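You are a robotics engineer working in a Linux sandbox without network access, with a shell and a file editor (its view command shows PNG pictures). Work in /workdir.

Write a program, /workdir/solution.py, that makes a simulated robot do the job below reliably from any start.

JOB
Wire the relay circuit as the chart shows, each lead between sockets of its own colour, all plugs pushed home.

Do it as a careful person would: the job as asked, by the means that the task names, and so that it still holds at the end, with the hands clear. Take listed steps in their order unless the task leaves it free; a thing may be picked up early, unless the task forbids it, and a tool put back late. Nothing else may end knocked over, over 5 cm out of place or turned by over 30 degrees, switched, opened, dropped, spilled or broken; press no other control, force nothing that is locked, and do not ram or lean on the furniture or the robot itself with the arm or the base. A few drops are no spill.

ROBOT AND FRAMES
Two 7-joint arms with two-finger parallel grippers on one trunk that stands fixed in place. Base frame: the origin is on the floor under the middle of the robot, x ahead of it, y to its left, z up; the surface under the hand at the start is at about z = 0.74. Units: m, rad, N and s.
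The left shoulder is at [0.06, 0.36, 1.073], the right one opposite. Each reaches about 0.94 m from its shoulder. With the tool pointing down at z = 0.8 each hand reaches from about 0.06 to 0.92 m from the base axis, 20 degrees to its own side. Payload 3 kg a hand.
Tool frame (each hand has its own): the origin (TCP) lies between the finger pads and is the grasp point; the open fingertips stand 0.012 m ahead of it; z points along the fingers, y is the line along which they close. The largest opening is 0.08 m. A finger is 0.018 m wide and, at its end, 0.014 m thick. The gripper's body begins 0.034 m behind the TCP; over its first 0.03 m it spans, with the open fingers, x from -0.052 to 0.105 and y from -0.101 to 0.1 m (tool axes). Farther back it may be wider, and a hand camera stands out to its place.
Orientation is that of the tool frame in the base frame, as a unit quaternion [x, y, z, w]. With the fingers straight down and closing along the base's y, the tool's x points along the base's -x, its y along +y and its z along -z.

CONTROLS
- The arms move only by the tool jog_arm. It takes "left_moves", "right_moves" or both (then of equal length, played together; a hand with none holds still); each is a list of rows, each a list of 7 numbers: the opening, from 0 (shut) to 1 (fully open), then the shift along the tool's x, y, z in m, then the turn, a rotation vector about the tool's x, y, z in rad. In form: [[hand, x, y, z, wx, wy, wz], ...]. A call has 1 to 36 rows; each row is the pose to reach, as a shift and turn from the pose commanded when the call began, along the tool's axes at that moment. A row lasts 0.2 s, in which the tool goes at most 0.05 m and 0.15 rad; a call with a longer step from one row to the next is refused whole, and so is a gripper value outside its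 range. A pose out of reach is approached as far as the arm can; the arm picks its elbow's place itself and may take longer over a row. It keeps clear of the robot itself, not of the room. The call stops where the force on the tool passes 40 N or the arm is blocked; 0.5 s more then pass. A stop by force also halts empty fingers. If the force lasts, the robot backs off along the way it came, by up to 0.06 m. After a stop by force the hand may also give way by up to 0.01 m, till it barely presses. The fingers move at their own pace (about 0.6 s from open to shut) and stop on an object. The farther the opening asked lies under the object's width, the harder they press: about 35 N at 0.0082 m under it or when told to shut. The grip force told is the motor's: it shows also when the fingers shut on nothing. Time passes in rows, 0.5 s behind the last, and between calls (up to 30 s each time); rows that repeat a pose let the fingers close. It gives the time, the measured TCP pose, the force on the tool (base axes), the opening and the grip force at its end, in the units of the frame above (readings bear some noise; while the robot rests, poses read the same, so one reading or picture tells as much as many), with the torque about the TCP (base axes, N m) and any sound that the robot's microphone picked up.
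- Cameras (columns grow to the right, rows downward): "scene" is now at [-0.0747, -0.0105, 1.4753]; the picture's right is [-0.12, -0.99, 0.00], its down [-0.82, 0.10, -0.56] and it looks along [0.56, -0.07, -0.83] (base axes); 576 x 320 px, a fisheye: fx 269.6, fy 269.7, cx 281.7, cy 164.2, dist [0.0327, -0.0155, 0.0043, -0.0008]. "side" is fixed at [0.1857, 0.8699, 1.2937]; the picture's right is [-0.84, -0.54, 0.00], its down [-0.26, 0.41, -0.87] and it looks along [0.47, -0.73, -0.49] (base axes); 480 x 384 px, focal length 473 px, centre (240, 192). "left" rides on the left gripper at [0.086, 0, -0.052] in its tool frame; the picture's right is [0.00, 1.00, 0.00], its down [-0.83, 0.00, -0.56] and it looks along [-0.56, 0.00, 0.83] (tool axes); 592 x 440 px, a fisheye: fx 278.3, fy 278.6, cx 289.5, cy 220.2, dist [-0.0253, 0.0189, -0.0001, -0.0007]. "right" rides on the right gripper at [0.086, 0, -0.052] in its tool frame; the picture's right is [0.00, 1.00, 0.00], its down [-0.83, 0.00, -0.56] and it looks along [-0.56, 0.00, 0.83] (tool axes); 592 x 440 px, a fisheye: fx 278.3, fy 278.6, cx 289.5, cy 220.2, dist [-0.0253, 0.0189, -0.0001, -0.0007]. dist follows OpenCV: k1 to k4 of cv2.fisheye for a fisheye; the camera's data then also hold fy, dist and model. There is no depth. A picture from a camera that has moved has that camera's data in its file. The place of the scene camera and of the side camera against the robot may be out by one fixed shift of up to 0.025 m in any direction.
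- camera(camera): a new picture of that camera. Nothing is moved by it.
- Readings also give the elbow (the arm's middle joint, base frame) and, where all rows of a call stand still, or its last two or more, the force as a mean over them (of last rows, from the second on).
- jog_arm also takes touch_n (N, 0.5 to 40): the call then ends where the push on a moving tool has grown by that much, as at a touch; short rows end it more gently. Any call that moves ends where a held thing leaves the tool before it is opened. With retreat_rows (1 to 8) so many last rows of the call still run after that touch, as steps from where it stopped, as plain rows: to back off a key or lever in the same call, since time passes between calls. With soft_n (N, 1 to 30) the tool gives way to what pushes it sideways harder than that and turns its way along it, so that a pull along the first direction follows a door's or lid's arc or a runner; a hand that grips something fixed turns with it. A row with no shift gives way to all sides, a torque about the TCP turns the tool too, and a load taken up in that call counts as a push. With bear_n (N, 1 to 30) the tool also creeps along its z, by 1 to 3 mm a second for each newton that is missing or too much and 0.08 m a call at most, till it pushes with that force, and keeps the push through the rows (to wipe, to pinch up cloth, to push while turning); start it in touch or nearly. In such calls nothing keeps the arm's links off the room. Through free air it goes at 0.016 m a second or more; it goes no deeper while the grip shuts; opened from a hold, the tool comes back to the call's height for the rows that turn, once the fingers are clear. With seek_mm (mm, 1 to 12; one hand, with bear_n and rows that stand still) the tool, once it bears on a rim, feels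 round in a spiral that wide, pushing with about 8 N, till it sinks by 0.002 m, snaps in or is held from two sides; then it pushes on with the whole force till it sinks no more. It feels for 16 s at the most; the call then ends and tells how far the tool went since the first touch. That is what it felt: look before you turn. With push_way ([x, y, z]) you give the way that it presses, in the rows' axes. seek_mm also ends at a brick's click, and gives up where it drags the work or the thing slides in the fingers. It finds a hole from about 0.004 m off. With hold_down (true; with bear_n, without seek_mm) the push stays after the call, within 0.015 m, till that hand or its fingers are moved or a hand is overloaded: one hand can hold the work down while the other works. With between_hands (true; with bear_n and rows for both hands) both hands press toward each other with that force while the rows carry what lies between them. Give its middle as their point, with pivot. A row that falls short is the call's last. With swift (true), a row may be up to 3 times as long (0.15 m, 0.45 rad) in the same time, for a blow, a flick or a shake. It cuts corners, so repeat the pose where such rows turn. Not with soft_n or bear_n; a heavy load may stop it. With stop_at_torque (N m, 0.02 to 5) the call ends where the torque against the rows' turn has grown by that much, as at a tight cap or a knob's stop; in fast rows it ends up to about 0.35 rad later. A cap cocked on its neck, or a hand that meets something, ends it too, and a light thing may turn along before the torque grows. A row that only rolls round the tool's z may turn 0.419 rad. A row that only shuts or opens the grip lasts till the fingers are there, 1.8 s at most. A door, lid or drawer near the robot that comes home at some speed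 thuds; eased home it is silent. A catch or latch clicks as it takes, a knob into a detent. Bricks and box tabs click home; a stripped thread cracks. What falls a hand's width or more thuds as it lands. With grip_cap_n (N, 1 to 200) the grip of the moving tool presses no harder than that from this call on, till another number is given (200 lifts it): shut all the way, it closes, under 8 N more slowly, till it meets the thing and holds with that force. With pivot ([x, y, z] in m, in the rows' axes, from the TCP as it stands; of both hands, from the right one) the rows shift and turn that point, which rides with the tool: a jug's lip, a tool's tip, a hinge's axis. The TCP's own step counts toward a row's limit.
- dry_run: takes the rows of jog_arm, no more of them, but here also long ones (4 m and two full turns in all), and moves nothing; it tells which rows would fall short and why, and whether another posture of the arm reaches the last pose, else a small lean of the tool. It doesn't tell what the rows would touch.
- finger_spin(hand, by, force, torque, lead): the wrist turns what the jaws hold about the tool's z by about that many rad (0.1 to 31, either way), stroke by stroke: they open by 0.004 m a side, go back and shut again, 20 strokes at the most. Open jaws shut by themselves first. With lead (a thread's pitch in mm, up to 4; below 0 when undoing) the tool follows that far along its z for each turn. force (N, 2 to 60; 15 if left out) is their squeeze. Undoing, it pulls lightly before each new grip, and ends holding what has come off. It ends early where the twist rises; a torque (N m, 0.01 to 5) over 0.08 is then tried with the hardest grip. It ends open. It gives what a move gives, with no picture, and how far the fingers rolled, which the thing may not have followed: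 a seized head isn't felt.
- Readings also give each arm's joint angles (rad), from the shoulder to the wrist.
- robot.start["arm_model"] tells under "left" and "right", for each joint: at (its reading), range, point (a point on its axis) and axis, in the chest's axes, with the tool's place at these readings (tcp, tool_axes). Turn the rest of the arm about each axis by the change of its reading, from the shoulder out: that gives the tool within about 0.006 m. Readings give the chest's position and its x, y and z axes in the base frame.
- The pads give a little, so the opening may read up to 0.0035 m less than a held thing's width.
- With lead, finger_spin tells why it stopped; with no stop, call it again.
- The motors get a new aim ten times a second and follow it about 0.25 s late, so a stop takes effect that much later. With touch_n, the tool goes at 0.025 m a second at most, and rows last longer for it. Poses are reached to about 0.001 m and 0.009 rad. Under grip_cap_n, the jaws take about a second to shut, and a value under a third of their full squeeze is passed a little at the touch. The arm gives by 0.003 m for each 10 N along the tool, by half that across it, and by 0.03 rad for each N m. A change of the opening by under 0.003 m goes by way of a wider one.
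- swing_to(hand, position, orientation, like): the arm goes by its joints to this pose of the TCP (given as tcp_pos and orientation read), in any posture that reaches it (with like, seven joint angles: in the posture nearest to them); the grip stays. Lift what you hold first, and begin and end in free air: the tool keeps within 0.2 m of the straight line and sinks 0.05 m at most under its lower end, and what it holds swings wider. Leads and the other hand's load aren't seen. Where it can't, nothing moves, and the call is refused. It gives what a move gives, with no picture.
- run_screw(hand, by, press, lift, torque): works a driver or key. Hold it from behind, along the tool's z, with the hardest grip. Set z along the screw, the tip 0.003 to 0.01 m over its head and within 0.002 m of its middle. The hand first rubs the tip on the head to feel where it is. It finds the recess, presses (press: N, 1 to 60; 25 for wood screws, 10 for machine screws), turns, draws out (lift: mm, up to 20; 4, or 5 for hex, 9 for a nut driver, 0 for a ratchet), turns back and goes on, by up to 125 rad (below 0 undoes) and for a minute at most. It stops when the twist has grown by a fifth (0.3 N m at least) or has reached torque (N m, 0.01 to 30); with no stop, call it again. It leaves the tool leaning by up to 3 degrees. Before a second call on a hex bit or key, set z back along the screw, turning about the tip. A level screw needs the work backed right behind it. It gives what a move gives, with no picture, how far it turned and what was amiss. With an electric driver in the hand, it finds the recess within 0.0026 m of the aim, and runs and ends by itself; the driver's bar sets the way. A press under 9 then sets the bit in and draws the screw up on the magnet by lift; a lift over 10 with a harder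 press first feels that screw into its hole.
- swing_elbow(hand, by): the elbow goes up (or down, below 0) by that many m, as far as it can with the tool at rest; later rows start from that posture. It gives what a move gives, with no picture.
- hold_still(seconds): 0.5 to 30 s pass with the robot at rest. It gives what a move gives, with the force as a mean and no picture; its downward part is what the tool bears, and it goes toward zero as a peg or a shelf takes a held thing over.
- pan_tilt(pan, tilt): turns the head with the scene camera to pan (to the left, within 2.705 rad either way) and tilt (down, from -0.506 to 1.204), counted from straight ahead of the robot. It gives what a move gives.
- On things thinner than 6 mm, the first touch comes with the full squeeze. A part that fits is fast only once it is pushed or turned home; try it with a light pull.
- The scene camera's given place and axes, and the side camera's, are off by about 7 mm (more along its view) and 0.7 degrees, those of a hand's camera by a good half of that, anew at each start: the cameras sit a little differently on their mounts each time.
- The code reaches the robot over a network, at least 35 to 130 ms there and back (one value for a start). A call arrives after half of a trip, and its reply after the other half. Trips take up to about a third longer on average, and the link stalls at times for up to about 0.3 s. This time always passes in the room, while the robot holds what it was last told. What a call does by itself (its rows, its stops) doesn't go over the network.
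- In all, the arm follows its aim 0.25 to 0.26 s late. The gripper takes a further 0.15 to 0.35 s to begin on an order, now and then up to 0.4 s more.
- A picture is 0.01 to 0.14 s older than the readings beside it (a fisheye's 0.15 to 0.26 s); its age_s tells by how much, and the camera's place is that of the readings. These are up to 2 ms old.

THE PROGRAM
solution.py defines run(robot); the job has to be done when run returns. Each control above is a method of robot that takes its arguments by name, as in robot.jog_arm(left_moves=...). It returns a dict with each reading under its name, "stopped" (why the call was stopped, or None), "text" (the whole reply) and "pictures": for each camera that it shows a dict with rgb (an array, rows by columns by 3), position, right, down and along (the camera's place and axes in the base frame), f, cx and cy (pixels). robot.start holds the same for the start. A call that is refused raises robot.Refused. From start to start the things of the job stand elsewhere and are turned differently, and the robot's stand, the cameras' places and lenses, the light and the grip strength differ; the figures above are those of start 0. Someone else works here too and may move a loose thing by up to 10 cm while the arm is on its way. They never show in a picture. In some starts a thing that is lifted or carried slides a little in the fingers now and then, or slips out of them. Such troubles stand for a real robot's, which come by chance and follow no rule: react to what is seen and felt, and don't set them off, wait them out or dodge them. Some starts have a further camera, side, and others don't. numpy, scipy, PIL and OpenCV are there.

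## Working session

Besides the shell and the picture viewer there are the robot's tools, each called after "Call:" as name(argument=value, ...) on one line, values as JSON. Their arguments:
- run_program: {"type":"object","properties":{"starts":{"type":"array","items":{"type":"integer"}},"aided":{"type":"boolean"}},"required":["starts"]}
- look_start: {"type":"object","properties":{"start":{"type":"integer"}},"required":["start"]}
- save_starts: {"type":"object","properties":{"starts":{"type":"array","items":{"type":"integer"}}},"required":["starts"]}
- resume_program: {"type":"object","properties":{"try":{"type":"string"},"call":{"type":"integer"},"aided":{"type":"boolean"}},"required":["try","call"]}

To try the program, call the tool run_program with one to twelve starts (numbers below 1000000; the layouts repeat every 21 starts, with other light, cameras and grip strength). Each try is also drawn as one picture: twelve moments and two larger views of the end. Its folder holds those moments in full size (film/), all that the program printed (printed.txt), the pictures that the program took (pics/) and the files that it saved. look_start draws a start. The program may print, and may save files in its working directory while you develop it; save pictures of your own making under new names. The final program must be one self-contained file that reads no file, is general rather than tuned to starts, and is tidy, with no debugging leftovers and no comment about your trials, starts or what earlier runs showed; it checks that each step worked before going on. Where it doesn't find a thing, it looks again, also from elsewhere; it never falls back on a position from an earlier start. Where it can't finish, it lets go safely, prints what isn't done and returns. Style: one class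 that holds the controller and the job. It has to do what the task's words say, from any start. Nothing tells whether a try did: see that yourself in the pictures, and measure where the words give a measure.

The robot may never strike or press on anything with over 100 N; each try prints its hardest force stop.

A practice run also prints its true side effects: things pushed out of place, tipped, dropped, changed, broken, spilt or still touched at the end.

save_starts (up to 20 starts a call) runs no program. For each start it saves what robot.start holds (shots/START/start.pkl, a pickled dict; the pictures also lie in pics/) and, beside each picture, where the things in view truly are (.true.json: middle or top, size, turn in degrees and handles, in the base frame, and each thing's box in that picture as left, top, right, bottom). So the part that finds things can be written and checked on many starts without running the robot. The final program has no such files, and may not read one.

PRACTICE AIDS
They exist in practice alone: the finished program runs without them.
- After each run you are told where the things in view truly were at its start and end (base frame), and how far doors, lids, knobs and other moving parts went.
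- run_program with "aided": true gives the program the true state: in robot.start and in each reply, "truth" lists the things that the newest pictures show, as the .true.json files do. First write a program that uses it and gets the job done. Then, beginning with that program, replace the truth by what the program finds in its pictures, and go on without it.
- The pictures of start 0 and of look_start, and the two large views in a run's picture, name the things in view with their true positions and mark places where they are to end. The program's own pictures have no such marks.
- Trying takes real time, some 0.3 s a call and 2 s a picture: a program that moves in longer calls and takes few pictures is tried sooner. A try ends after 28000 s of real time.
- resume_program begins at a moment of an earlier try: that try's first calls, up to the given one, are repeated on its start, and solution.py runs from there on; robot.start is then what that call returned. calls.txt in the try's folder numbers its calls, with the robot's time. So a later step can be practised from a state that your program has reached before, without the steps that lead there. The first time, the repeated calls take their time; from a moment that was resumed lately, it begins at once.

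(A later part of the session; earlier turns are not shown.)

```bash
cd /workdir && ls && cat mk.sh && cat e8.py && cat src/dev.py && cat src/a_head.py
```

```text
__pycache__
a1.py
a2.py
a3.py
an.py
ba.pkl
boards.pkl
ch.py
e1.py
e2.py
e3.py
e4.py
e5.py
e6.py
e7.py
e8.py
geo.py
ih.py
lg.sh
lib0.py
mk.sh
mont.py
off.py
per0.py
pics
pr.sh
runs
shots
solution.py
src
start0
sv.py
t1.py
t2.py
t3.py
t4.py
t5.py
top.py
tr.py
v
cat src/a_head.py src/b_motion.py $(ls src/c_*.py 2>/dev/null) src/dev.py $1 > solution.py; python3 -m py_compile solution.py; date
def run(robot):
    import builtins
    log=open('log.txt','w'); real=builtins.print
    def both(*a,**k):
        real(*a,**k,file=log); log.flush()
        if a and not str(a[0]).startswith(('   ','FIT','DEPTH','CONN')): real(*[str(x)[:700] for x in a])
    globals()['print']=both
    robot=Spy(robot); w=RelayWirer(robot); robot.w=w
    try:
        w.wire()
    except Exception:
        print(traceback.format_exc()[-600:])
    print('plugged',len(w.plugged),'real %.0f'%(time.time()-robot.t0))
    robot.save()


import pickle, time, sys, traceback
np.set_printoptions(precision=4, suppress=True, linewidth=170)
class Spy:
    def __init__(s, robot):
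        s.r=robot; s.start=robot.start; s.Refused=robot.Refused; s.shots=[]; s.tag=''; s.t0=time.time(); s.n=0; s.last=robot.start
    def __getattr__(s, name):
        f=getattr(s.r,name)
        def call(**kw):
            t=time.time(); rep=f(**kw)
            if name!='dry_run': s.n+=1
            if name not in('dry_run','camera'): s.last=rep
            if name=='dry_run' and 'short' in rep['text']: print('   dry:',rep['text'][:150])
            if name=='camera':
                c=kw['camera']; d=dict(rep['pictures'][c]); d['cam']=c; d['tag']=sys._getframe(2).f_code.co_name+'/'+sys._getframe(4).f_code.co_name; d['truth']=rep.get('truth')
                d['rep']={k:v for k,v in s.last.items() if k not in('pictures','truth','text')}; d['n']=s.n
                w=getattr(s,'w',None)
                if w is not None: d['state']=dict(board=w.board,yaw=w.yaw,mount=dict(w.mount),plugged={k:None for k in w.plugged},held={h:(w.in_hand(h) if w.held[h] else None) for h in SIDE},opening=dict(w.opening))
                s.shots.append(d); print('   [%d] shot %d %s %s'%(s.n,len(s.shots)-1,c,d['tag']))
            elif name!='dry_run':
                hs=[h for h in SIDE if h+'_moves' in kw or kw.get('hand')==h]
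                who=[f.name for f in traceback.extract_stack()[:-1] if f.name not in('move','go')][-1]
                print('   [%d] %s t=%.1f real %.0f/%.0f'%(s.n,who,rep['time'],time.time()-t,time.time()-s.t0),*['%s%d %s F%s op%.1f elb%s'%(h[0].upper(),len(kw.get(h+'_moves',[])),rep[h+'_tcp_pos'],rep.get(h+'_mean force',rep[h+'_wrist_force']),rep[h+'_opening']*1000,np.round(rep[h+'_elbow'][1],2))+' q'+str(np.round(rep[h+'_joint angles'],1)[[0,1,2,4,5]].tolist()) for h in hs],(rep['stopped'] or '')[:110],rep.get('heard',''),
                      *[k+':'+str(v) for k,v in rep.items() if not k.startswith(('left_','right_','chest','head','stopped','left joints','right joints')) and k not in('text','time','truth','pictures','heard')])
            return rep
        return call
    def save(s): pickle.dump(s.shots,open('shots.pkl','wb'))
"""Wires the relay trainer with its six banana leads.

A lead is lifted by one plug and laid out in front of the board with its pins toward the
robot. Each plug is then gripped with the hand leaning back by 45 degrees, so that it points
down when the hand leans forward by as much. Both hand cameras measure how it sits in the
fingers before it is set on its socket and pushed home.

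A hand pose is [x, y, z, yaw, tilt, roll] in the base frame: yaw turns about the vertical, a
positive tilt leans the fingertips away from the hand camera's side, and roll leans them
sideways. A plug's pose is the middle of its body's front face and the direction of its pin.
"""
import itertools
from collections import namedtuple

import cv2
import numpy as np
from scipy import ndimage
from scipy.optimize import least_squares
from scipy.spatial import cKDTree
from scipy.spatial.transform import Rotation

RED, YELLOW, BLUE = range(3)
COLOUR_NAMES = ("red", "yellow", "blue")
SIDE = {"left": 1, "right": -1}
OTHER = {"left": "right", "right": "left"}
UP = np.array([0.0, 0.0, 1.0])

# The board's frame has its origin on the bench under the middle of the sockets, x toward the
# chart and y toward the sensor module.
SOCKETS = {
    "SENSOR IN": (0.025, 0.141, RED),
    "SUPPLY 24V a": (0.025, 0.068, RED),
    "SUPPLY 24V b": (0.025, 0.026, RED),
    "RELAY A1": (0.025, -0.026, YELLOW),
    "RELAY 11": (0.025, -0.068, RED),
    "VALVE Y+": (0.025, -0.141, YELLOW),
    "SENSOR OUT": (-0.025, 0.141, YELLOW),
    "SUPPLY 0V a": (-0.025, 0.068, BLUE),
    "SUPPLY 0V b": (-0.025, 0.026, BLUE),
    "RELAY A2": (-0.025, -0.026, BLUE),
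    "RELAY 14": (-0.025, -0.068, YELLOW),
    "VALVE Y-": (-0.025, -0.141, BLUE),
}
# The chart's six connections, ordered so that no plug in the front row stands under the
# gripper while it works on the back row.
WIRING = (
    ("RELAY 11", "SUPPLY 24V b"),
    ("SUPPLY 24V a", "SENSOR IN"),
    ("RELAY A1", "SENSOR OUT"),
    ("VALVE Y+", "RELAY 14"),
    ("VALVE Y-", "SUPPLY 0V b"),
    ("RELAY A2", "SUPPLY 0V a"),
)
BENCH_Z = 0.74
BOARD_TOP = 0.06
RING_RADIUS = 0.008
MODULES = np.array([(-0.057, -0.189, 0.0), (0.098, 0.189, BOARD_TOP)])
BASE_PLATE = np.array([(-0.078, -0.193, 0.0), (0.118, 0.193, 0.02)])
CHART = np.array([(0.16, -0.33, 0.0), (0.40, 0.33, 0.28)])
WALL = np.array([(-1.0, -1.0, 0.0), (1.0, -0.60, 1.0)])
BENCH = np.array([(-0.42, -0.59, -1.0), (0.30, 0.60, 1.0)])
LANE = np.array([(-0.42, -0.22, -1.0), (-0.06, 0.22, 1.0)])
STANDING_PLUG = np.array([(-0.007, -0.007, 0.0), (0.007, 0.007, 0.045)])

PLUG_RADIUS, PLUG_BODY, PIN_RADIUS, PIN = 0.0065, 0.030, 0.002, 0.016
SEATED = 0.001  # from the board's top to the front face of a plug that is home
LEAD_DROP = 0.42  # how far the free plug hangs below a held one

# The gripper as boxes in the tool frame.
PALM = ((-0.024, -0.101, -0.10), (0.024, 0.101, -0.034))
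HAND_PARTS = (
    PALM,
    ((-0.052, -0.025, -0.09), (-0.024, 0.025, -0.048)),
    ((0.076, -0.016, -0.083), (0.112, 0.016, -0.048)),
    ((-0.045, -0.045, -0.24), (0.045, 0.045, -0.11)),
)
FINGER_WIDTH, FINGER_THICKNESS, FINGERTIP = 0.018, 0.014, 0.012
CAMERA_PLACE, CAMERA_PITCH = np.array([0.086, 0.0, -0.052]), np.radians(34.3)
FULL_OPENING, PICK_OPENING, NARROW_OPENING = 0.08, 0.026, 0.021
HOVER = 0.07
POSTURE = [0.0, -0.1, 0.0, 2.3, 0.0, 1.1, 0.0]  # joint angles with the elbow above the shoulder
SLANT = np.radians(45)
GRIP_BACK = 0.021  # from the plug's front face to the TCP, in a slanted grip

Plug = namedtuple("Plug", "colour front pin score view")
Grasp = namedtuple("Grasp", "pose opening width plug cost")


def unit(v):
    return v / np.linalg.norm(v, axis=-1, keepdims=True)


def turn(vector):
    return Rotation.from_rotvec(vector).as_matrix()


def heading(yaw):
    return np.array([np.cos(yaw), np.sin(yaw), 0.0])


def wrapped(angle):
    return (angle + np.pi) % (2 * np.pi) - np.pi


def posed(position, yaw=0.0, tilt=0.0, roll=0.0):
    return np.r_[position, yaw, tilt, roll]


def tool_axes(pose):
    return Rotation.from_euler("ZXY", [pose[3], pose[5], np.pi - pose[4]]).as_matrix()


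def approach(pose):
    """The way out of a grasp at this pose: up, leaning with the hand's roll."""
    return turn(pose[5] * heading(pose[3])) @ UP


def shifted(pose, by):
    return pose + np.r_[by, 0, 0, 0]


def aimed(target, distance, yaw, pitch):
    """The hand pose from which its camera looks at target, pitch away from straight down."""
    eye = target - distance * (np.sin(pitch) * heading(yaw) - np.cos(pitch) * UP)
    pose = posed(eye, yaw, pitch - CAMERA_PITCH)
    return shifted(pose, -tool_axes(pose) @ CAMERA_PLACE)


def box_points(box, spacing=1.0):
    ticks = [np.linspace(a, b, 2 + int((b - a) / spacing)) for a, b in zip(*box)]
    return np.array(list(itertools.product(*ticks)))


def box_distance(points, box):
    """Signed distance from a box, negative inside."""
    out = np.maximum(box[0] - points, points - box[1])
    return np.linalg.norm(np.maximum(out, 0), axis=-1) + np.minimum(out.max(-1), 0)


def finger_box(side, opening):
    ys = sorted((side * opening / 2, side * (opening / 2 + FINGER_THICKNESS)))
    return (-FINGER_WIDTH / 2, ys[0], PALM[1][2]), (FINGER_WIDTH / 2, ys[1], FINGERTIP)


def project(view, points):
    """Pixels of points in a fisheye view."""
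    q = (points - view["eye"]) @ view["axes"]
    radius = np.hypot(q[..., 0], q[..., 1]) + 1e-12
    angle = np.arctan2(radius, q[..., 2])
    bent = angle * np.polyval(view["lens"], angle ** 2)
    return q[..., :2] * (bent / radius)[..., None] * view["focal"] + view["centre"]


def rays(view, pixels):
    """Directions of the rays through pixels of a fisheye view."""
    xy = (pixels - view["centre"]) / view["focal"]
    bent = angle = np.linalg.norm(xy, axis=-1, keepdims=True) + 1e-12
    for _ in range(6):
        angle = bent / np.polyval(view["lens"], angle ** 2)
    return np.concatenate([xy * np.sin(angle) / bent, np.cos(angle)], -1) @ view["axes"].T


def on_level(view, pixels, z):
    """Where the rays through pixels meet the level z; far away if they don't."""
    ways = rays(view, pixels)
    return view["eye"] + ways * (z - view["eye"][2]) / np.minimum(ways[..., 2:], -1e-3)


def hidden(view, points):
    """Which points lie behind one of the view's screens, each a box in a frame of its own."""
    behind = np.zeros(points.shape[:-1], bool)
    for origin, axes, (low, high) in view["screens"]:
        eye, ways = (view["eye"] - origin) @ axes, (points - view["eye"]) @ axes + 1e-12
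        a, b = (low - eye) / ways, (high - eye) / ways
        enter, leave = np.minimum(a, b).max(-1), np.maximum(a, b).min(-1)
        behind |= (enter < leave) & (enter < 1) & (leave > 0)
    return behind


def sample(image, pixels):
    return ndimage.map_coordinates(image, [pixels[..., 1], pixels[..., 0]], order=1)


def pixels_of(mask):
    return np.argwhere(mask)[:, ::-1].astype(float)


def colour_maps(rgb):
    """How red, yellow and blue each pixel is, and masks of the three colours."""
    image = rgb.astype(np.float32)
    lit = image[::4, ::4].reshape(-1, 3)
    lit = lit[(lit.min(1) > 35) & (lit.max(1) < 250)]
    image /= np.median(lit / lit.mean(1, keepdims=True), axis=0)
    r, g, b = cv2.split(cv2.GaussianBlur(image, (0, 0), 0.6))
    chroma = np.stack([r - np.maximum(g, b), np.minimum(r, g) - b, b - np.maximum(r, g)])
    strength = chroma / (np.maximum(np.maximum(r, g), b) + 12)
    limit = np.array([0.24, 0.24, 0.17])[:, None, None]
    return chroma, (strength > limit) & (chroma == chroma.max(0))


def plug_match(view, colour, fronts, pins):
    """How well each plug pose agrees with a view, from -1 to 1; hidden parts count as 0."""
    evidence = 2.0 * view["masks"][colour] - 1
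    across = unit(np.cross(pins, fronts - view["eye"]))
    body = np.linspace(-0.027, -0.003, 7)
    regions = (
        (0.36, body, (-0.004, 0.0, 0.004)),
        (-0.22, body, (-0.0095, 0.0095)),
        (-0.14, (0.007, 0.011), (-0.004, 0.0, 0.004)),
        (0.16, (-0.033, -0.037, -0.041, -0.045), (0.0,)),
        (-0.12, (-0.037, -0.041), (-0.0062, 0.0062)),
    )
    score = 0
    for weight, along, aside in regions:
        s, t = np.array(list(itertools.product(along, aside))).T[..., None]
        points = fronts[:, None] + s * pins[:, None] + t * across[:, None]
        score = score + weight * (sample(evidence, project(view, points)) * ~hidden(view, points)).mean(1)
    return score


def lying_plugs(view, colour, z, allowed):
    """The plugs of a colour that lie on the level z, at places that allowed() accepts."""
    depth = cv2.distanceTransform(view["masks"][colour].astype(np.uint8), cv2.DIST_L2, 5)
    ridge = (depth > 1.5) & (depth > ndimage.maximum_filter(depth, 3) - 0.6)
    points = on_level(view, pixels_of(ridge), z)
    radius = depth[ridge] * np.linalg.norm(points - view["eye"], axis=1) / view["focal"][0]
    points = points[(radius > 0.0038) & (radius < 0.012) & allowed(points) & ~hidden(view, points)]
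    points = points[np.unique(np.round(points / 0.003), axis=0, return_index=True)[1]]
    ways = np.array([heading(yaw) for yaw in np.radians(np.arange(0, 360, 15))])
    middles, pins = np.repeat(points, len(ways), 0), np.tile(ways, (len(points), 1))
    scores = plug_match(view, colour, middles + PLUG_BODY / 2 * pins, pins)
    nudges = np.array(list(itertools.product(np.linspace(-3, 3, 5), (-1, 0, 1), np.linspace(-8, 8, 5))))
    plugs = []
    while len(scores) and scores.max() > 0.55:
        middle, pin = middles[scores.argmax()], pins[scores.argmax()]
        aside = np.cross(UP, pin)
        turned = unit(pin + np.radians(nudges[:, 2:]) * aside)
        fronts = middle + 0.001 * nudges[:, :2] @ [pin, aside] + PLUG_BODY / 2 * turned
        fine = plug_match(view, colour, fronts, turned)
        best = np.argsort(fine)[-5:]
        plugs.append(Plug(colour, fronts[best].mean(0), unit(turned[best].mean(0)), fine.max(), view))
        scores[plug_distance(middles, plugs[-1]) < 0.010] = -1
    return plugs


def plug_middle(plug):
    return plug.front - PLUG_BODY / 2 * plug.pin


def plug_distance(points, plug):
    """The points' distance from the axis of a plug's body and strain relief."""
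    along = np.clip((points - plug.front) @ plug.pin, -0.04, 0)
    return np.linalg.norm(points - plug.front - along[..., None] * plug.pin, axis=-1)


def plug_outline(eye, front, pin):
    """Points on the outline of a plug's coloured part as seen from eye, with outward ways."""
    sight = unit(front - PLUG_BODY / 2 * pin - eye)
    across = unit(np.cross(pin, sight))
    onward = unit(np.cross(sight, across))
    bulge = np.cross(across, pin)
    points, outward = [], []
    for side in (across, -across):
        flank = [(s, PLUG_RADIUS) for s in np.linspace(0.002, 0.028, 10)]
        for s, radius in flank + [(0.033, 0.0032), (0.036, 0.0028), (0.039, 0.0024)]:
            points.append(front - s * pin + radius * side)
            outward.append(side)
        for rim, sign, offsets in ((front, 1, (0.0032, 0.004, 0.0048)),
                                   (front - PLUG_BODY * pin, -1, (0.0048, 0.0054))):
            toward = np.sign(pin @ (rim - eye)) * -np.sign(bulge @ sight) * sign
            for t in offsets:
                points.append(rim + t * side + toward * np.sqrt(PLUG_RADIUS ** 2 - t * t) * bulge)
                outward.append(sign * onward)
    return np.array(points), np.array(outward)


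def outline_edges(view, colour, front, pin, reach):
    """For each outline point: the colour edge near it, the edge's normal, and if it was found."""
    points, outward = plug_outline(view["eye"], front, pin)
    steps = np.linspace(-1, 1, 41)
    span = reach + 0.001
    lines = project(view, points[:, None] + span * steps[:, None] * outward[:, None])
    slope = -ndimage.gaussian_filter1d(sample(view["chroma"][colour], lines), 2, order=1)
    best = np.argmax(slope * np.exp(-steps ** 2), axis=1)
    rows = np.arange(len(points))
    peak = slope[rows, best]
    weights = np.clip(slope - 0.6 * peak[:, None], 0, None) * (abs(np.arange(41) - best[:, None]) < 8)
    edges = (lines * weights[..., None]).sum(1) / (weights.sum(1)[:, None] + 1e-9)
    normals = unit(lines[:, -1] - lines[:, 0])
    mask = view["masks"][colour].astype(np.float32)
    found = ((peak > 0) & (abs(steps[best]) * span < reach)
             & (sample(mask, edges - 1.5 * normals) > 0.5) & (sample(mask, edges + 3.5 * normals) < 0.5)
             & ~hidden(view, points + 0.001 * outward) & ~hidden(view, points - 0.001 * outward))
    return edges, normals, found


def fit_plug(views, colour, front, pin, normal, leeway):
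    """Fits a plug's outline to the views' colour edges.

    The plug lies near the plane with this normal. leeway says how far it may be off along its
    pin, across it, out of the plane (m), and turned in and out of the plane (rad). Returns its
    pose and the number of outline points that fit in each view.
    """
    basis = np.array([pin, np.cross(normal, pin), normal])

    def moved(x):
        x = x * leeway
        swung = unit(pin + x[3:] @ basis[1:])
        return front + x[:3] @ basis + (swung - pin) * PLUG_BODY / 2, swung

    def misses(x, edges):
        return [((project(view, plug_outline(view["eye"], *moved(x))[0]) - at) * normals).sum(1)[found]
                for view, (at, normals, found) in zip(views, edges)]

    x = np.zeros(5)
    for reach in (0.003, 0.002, 0.0015):
        edges = [outline_edges(view, colour, *moved(x), reach) for view in views]
        x = least_squares(lambda x: np.concatenate(misses(x, edges) + [0.5 * x]), x,
                          loss="soft_l1", f_scale=0.6, max_nfev=12).x
    return *moved(x), [int((abs(miss) < 1.3).sum()) for miss in misses(x, edges)]


def ring_blobs(view, z):
    """Places and colours of the socket-sized patches on the level z."""
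    blobs = []
    for colour, mask in enumerate(view["masks"]):
        labels, _ = ndimage.label(ndimage.binary_fill_holes(mask))
        for index, window in enumerate(ndimage.find_objects(labels), 1):
            pixels = pixels_of(labels[window] == index) + (window[1].start, window[0].start)
            if 8 < len(pixels) < 3000:
                patch = on_level(view, pixels, z)[:, :2]
                narrow, wide = 4 * np.sqrt(abs(np.linalg.eigvalsh(np.cov(patch.T))))
                if narrow > 0.009 and wide < 0.024:
                    blobs.append((*patch.mean(0), colour))
    return np.array(blobs).reshape(-1, 3)


def match_sockets(blobs):
    """The place and yaw of the socket pattern that fits the blobs best, and how many fit."""
    model = np.array(list(SOCKETS.values()))
    pairs = np.argwhere(model[:, None, 2] == blobs[None, :, 2])
    best = (None, 0.0, 0.0)
    for (a, i), (b, j) in itertools.combinations(pairs, 2):
        known, seen = complex(*(model[b] - model[a])[:2]), complex(*(blobs[j] - blobs[i])[:2])
        if abs(known) < 0.08 or abs(abs(known) - abs(seen)) > 0.008:
            continue
        yaw = np.angle(seen / known)
        turned = model[:, :2] @ turn(yaw * UP)[:2, :2].T
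        place = blobs[i, :2] - turned[a]
        gaps = np.linalg.norm((turned + place)[:, None] - blobs[None, :, :2], axis=2)
        gaps += model[:, None, 2] != blobs[None, :, 2]
        score = np.clip(1 - (gaps.min(1) / 0.008) ** 2, 0, 1).sum()
        if score > best[2]:
            best = (place, yaw, score)
    return best


def ring_centre(view, colour, guess):
    """The pixel of a socket ring's middle near guess, or None if the ring isn't seen whole."""
    step = 0.0004
    ticks = np.arange(-40, 41) * step
    grid = guess + np.stack([*np.meshgrid(ticks, ticks), np.zeros((81, 81))], -1)
    patch = sample(view["chroma"][colour], project(view, grid))
    level = np.percentile(patch, 93)
    labels, _ = ndimage.label(ndimage.binary_fill_holes(patch > level / 2))
    if level < 15 or not labels[40, 40]:
        return None
    disc = grid[labels == labels[40, 40]]
    radii = 2 * np.sqrt(abs(np.linalg.eigvalsh(np.cov(disc[:, :2].T))))
    if abs(radii - RING_RADIUS).max() > 0.0009:
        return None
    return project(view, disc.mean(0))
```

```bash
cd /workdir && cat src/b_motion.py
```

```text
class Setback(Exception):
    """A step didn't work; the job looks anew and tries again."""


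class RelayWirer:
    """The robot's controller and the wiring job."""

    def __init__(self, robot):
        self.robot = robot
        self.readings = dict(robot.start)
        self.opening = {hand: FULL_OPENING for hand in SIDE}
        self.held = {hand: None for hand in SIDE}
        self.mount = {hand: np.zeros(6) for hand in SIDE}
        self.board, self.yaw = None, 0.0
        self.plugged = {}
        self.missed = []
        self.hand_points = np.vstack([box_points(part, 0.012) for part in HAND_PARTS])

    # ---- Arms ----

    def measured(self, hand):
        """The TCP's position and the tool's axes."""
        return (np.array(self.readings[f"{hand}_tcp_pos"]),
                Rotation.from_quat(self.readings[f"{hand}_orientation"]).as_matrix())

    def pose(self, hand):
        position, axes = self.measured(hand)
        yaw, roll, pitch = Rotation.from_matrix(axes).as_euler("ZXY")
        return posed(position, self.within_range(hand, yaw), wrapped(np.pi - pitch), roll)

    @staticmethod
    def within_range(hand, yaw):
        """The yaw as the wrist takes it; it turns much farther inward than outward."""
        middle = -SIDE[hand] * np.radians(60)
        return middle + wrapped(yaw - middle)

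    def push(self, hand):
        """The upward force on the tool."""
        return self.readings.get(f"{hand}_mean force", self.readings[f"{hand}_wrist_force"])[2]

    def rows(self, hand, poses):
        position, axes = self.measured(hand)
        return [[self.opening[hand] / FULL_OPENING, *((pose[:3] - position) @ axes).tolist(),
                 *Rotation.from_matrix(axes.T @ tool_axes(pose)).as_rotvec().tolist()] for pose in poses]

    def steps(self, hand, path, step, gentle):
        """A path cut into rows. A gentle one is averaged over a hanging lead's swing time."""
        poses = [self.pose(hand)]
        for goal in path:
            change = goal - poses[-1]
            count = max(1, np.linalg.norm(change[:3]) / step, np.linalg.norm(change[3:]) / 0.125)
            poses += list(np.linspace(poses[-1], goal, int(np.ceil(count)) + 1)[1:])
        if gentle:
            padded = np.array(poses[:1] * 5 + poses + poses[-1:] * 5)
            poses = [padded[i:i + 6].mean(0) for i in range(len(poses) + 5)]
        return poses[1:]

    def move(self, paths, step=0.04, rest=0, gentle=False, **options):
        """Moves hands along their paths together. Returns why it stopped short, or None."""
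        plans = {hand: self.steps(hand, path, step, gentle) for hand, path in paths.items()}
        length = max(map(len, plans.values())) + rest
        plans = {hand: np.array(plan + plan[-1:] * (length - len(plan))) for hand, plan in plans.items()}
        turned = np.max([np.linalg.norm(plan[:, 3:] - self.pose(hand)[3:], axis=1)
                         for hand, plan in plans.items()], axis=0)
        count = min(36, int((np.maximum.accumulate(turned) < 2.4).sum()))
        moves = {f"{hand}_moves": self.rows(hand, plan[:count]) for hand, plan in plans.items()}
        self.readings = self.robot.jog_arm(**moves, **options)
        if self.readings["stopped"] or "out of reach" in self.readings["text"]:
            return self.readings["stopped"] or "out of reach"
        if count < length:
            return self.move({hand: plan[count:] for hand, plan in plans.items()}, 0.048, **options)
        return None

    def go(self, hand, *path, **options):
        """Moves one hand through free air."""
        stopped = self.move({hand: path}, **options)
        if self.held[hand] and not self.holds(hand):
            raise Setback(f"a plug slipped out of the {hand} hand")
        if stopped:
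            raise Setback(f"the {hand} hand didn't get through: {stopped}")

    def reaches(self, hand, *path):
        reply = self.robot.dry_run(**{f"{hand}_moves": self.rows(hand, self.steps(hand, path, 0.3, False)[-36:])})
        return "fall short" not in reply["text"]

    def grip(self, hand, opening):
        self.opening[hand] = opening
        self.move({hand: [self.pose(hand)]})

    def holds(self, hand):
        return abs(self.readings[f"{hand}_opening"] + 0.001 - self.held[hand].width) < 0.0025

    def settle(self, hand, pose, tolerance):
        """Works off the error that the joints' friction leaves."""
        for _ in range(4):
            error = pose - self.pose(hand)
            if np.linalg.norm(error[:2]) < tolerance and abs(error[2]) < 0.002 and abs(error[3:]).max() < 0.015:
                return
            self.go(hand, self.pose(hand) + 0.8 * error)

    def touch_down(self, hand, way, distance):
        """Goes against way by about this distance, slowly at the end, till it touches."""
        here = self.pose(hand)
        depths = np.arange(max(distance - 0.004, 0.001), distance + 0.008, 0.0012)
        self.move({hand: [shifted(here, -depth * way) for depth in depths]}, step=0.005, touch_n=2.5)

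    def home(self, hand):
        return posed(self.on_bench(-0.18, 0.42 * SIDE[hand], 0.30), self.yaw, -0.2)

    def transit(self, hand, goal):
        """A path to goal that passes above the board and its leads."""
        here = self.pose(hand)
        level = BENCH_Z + 0.22
        if np.linalg.norm(goal[:2] - here[:2]) < 0.03:
            return [goal]
        return [shifted(pose, max(0, level - pose[2]) * UP) for pose in (here, goal) if pose[2] < level] + [goal]

    def swing(self, hand, pose):
        """Takes an empty hand to a pose in free air, untwisting the arm if need be."""
        if abs(np.array(self.readings[f"{hand}_joint angles"])[[0, 2, 4]]).max() > 1.0:
            self.go(hand, shifted(self.pose(hand), max(0, BENCH_Z + 0.26 - self.pose(hand)[2]) * UP))
            try:
                self.readings = self.robot.swing_to(
                    hand=hand, position=pose[:3].tolist(), like=POSTURE,
                    orientation=Rotation.from_matrix(tool_axes(pose)).as_quat().tolist())
            except self.robot.Refused:
                pass
        if np.linalg.norm((pose - self.pose(hand))[:3]) > 0.02:
            self.go(hand, *self.transit(hand, pose))

    def withdraw(self, hand):
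        """Takes a hand out of the other one's way."""
        self.swing(hand, self.home(hand))

    # ---- Pictures ----

    def screens(self):
        """The things of known shape that may hide a plug."""
        boxes = []
        for hand in SIDE:
            fingers = [finger_box(side, self.readings[f"{hand}_opening"]) for side in (1, -1)]
            boxes += [(*self.measured(hand), np.array(box)) for box in (PALM, *fingers)]
        if self.board is not None:
            boxes.append((self.board, turn(self.yaw * UP), MODULES))
            boxes += [(self.socket(name), np.eye(3), STANDING_PLUG) for name in self.plugged]
        return boxes

    def view_of(self, hand, picture):
        left, _, right = np.linalg.svd(np.array([picture[k] for k in ("right", "down", "along")]).T)
        chroma, masks = colour_maps(picture["rgb"])
        view = dict(hand=hand, told=(np.array(picture["position"]), left @ right),
                    focal=np.array([picture["f"], picture["fy"]]),
                    centre=np.array([picture["cx"], picture["cy"]]),
                    lens=np.r_[picture["dist"][::-1], 1.0], chroma=chroma, masks=masks,
                    screens=self.screens())
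        return self.mounted(view, self.mount[hand])

    @staticmethod
    def mounted(view, mount):
        """The view with its camera shifted and turned on its mount."""
        eye, axes = view["told"]
        return dict(view, eye=eye + axes @ mount[:3], axes=axes @ turn(mount[3:]))

    def look(self, hand):
        return self.view_of(hand, self.robot.camera(camera=hand)["pictures"][hand])

    def look_from(self, poses):
        """Takes hands to these poses together and returns their views."""
        stopped = self.move({hand: self.transit(hand, pose) for hand, pose in poses.items()}, rest=2)
        if stopped and stopped != "out of reach":
            raise Setback(f"the way to a viewpoint was blocked: {stopped}")
        return [self.look(hand) for hand in poses]

    # ---- The board ----

    def on_bench(self, x, y, height=0.0):
        """A point given in the board's frame."""
        return self.board + turn(self.yaw * UP) @ [x, y, height]

    def from_board(self, points):
        return (points - self.board) @ turn(self.yaw * UP)

    def socket(self, name):
        return self.on_bench(*SOCKETS[name][:2], BOARD_TOP)

    def spot_board(self, view):
        """Takes the board's rough place from a view, if the view shows it."""
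        place, yaw, score = match_sockets(ring_blobs(view, BENCH_Z + BOARD_TOP))
        if score >= 6:
            self.board, self.yaw = np.r_[place, BENCH_Z], yaw
        return score >= 6

    def sight_sockets(self, view):
        """The sockets that a view shows whole, as indices and pixels."""
        if not self.spot_board(view):
            return None
        seen = [(index, ring_centre(view, SOCKETS[name][2], self.socket(name)))
                for index, name in enumerate(SOCKETS)]
        seen = [(index, pixel) for index, pixel in seen if pixel is not None]
        return (view, *map(np.array, zip(*seen))) if len(seen) >= 4 else None

    def calibrate(self, sightings):
        """Fits the board's pose and both cameras' mounts to the sockets seen in several views."""
        model = np.array([(x, y, BOARD_TOP) for x, y, _ in SOCKETS.values()])
        leeway = np.r_[0.05, 0.05, 0.0005, 0.1, np.tile(np.repeat([0.005, 0.008], 3), 2)]
        first = np.r_[self.board, self.yaw, np.zeros(12)]

        def misses(x):
            fit = first + x * leeway
            mounts = dict(zip(SIDE, fit[4:].reshape(2, 6)))
            points = fit[:3] + model @ turn(fit[3] * UP).T
            return np.concatenate([(project(self.mounted(view, mounts[view["hand"]]), points[which]) - pixels).ravel()
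                                   for view, which, pixels in sightings] + [0.4 * x])

        result = least_squares(misses, np.zeros(16), loss="soft_l1", f_scale=0.5)
        fit = first + result.x * leeway
        self.board, self.yaw = fit[:3], fit[3]
        self.mount = dict(zip(SIDE, fit[4:].reshape(2, 6)))
        return np.median(abs(result.fun[:-16]))

    def find_board(self):
        """Finds the board, and measures it and the hand cameras' mounts from several sides."""
        views = [self.view_of(hand, self.robot.start["pictures"][hand]) for hand in SIDE]
        spots = [(0.50, 0.16), (0.62, 0.25), (0.40, 0.30), (0.62, 0.14)]
        while not any(self.spot_board(view) for view in views):
            if not spots:
                raise Setback("the board is nowhere to be seen")
            x, y = spots.pop(0)
            views = self.look_from({hand: posed([x, y * side, 1.08], tilt=-0.2) for hand, side in SIDE.items()})
        sightings = []
        for hand, side in SIDE.items():
            self.withdraw(OTHER[hand])
            found = []
            for y, yaw, pitch in ((0.04, 35, 50), (-0.06, 0, 34), (0.04, -60, 40), (0.20, -5, 30),
                                  (0.0, -30, 45), (0.08, 15, 25)):
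                pose = aimed(self.on_bench(0, y * side, BOARD_TOP), 0.24, *np.radians([yaw * side, pitch]))
                found += filter(None, map(self.sight_sockets, self.look_from({hand: pose})))
                if len(found) == 4:
                    break
            if len(found) < 2:
                raise Setback(f"the {hand} camera doesn't show the sockets")
            sightings += found
        if self.calibrate(sightings) > 0.6:
            raise Setback("the views of the board don't agree")
```

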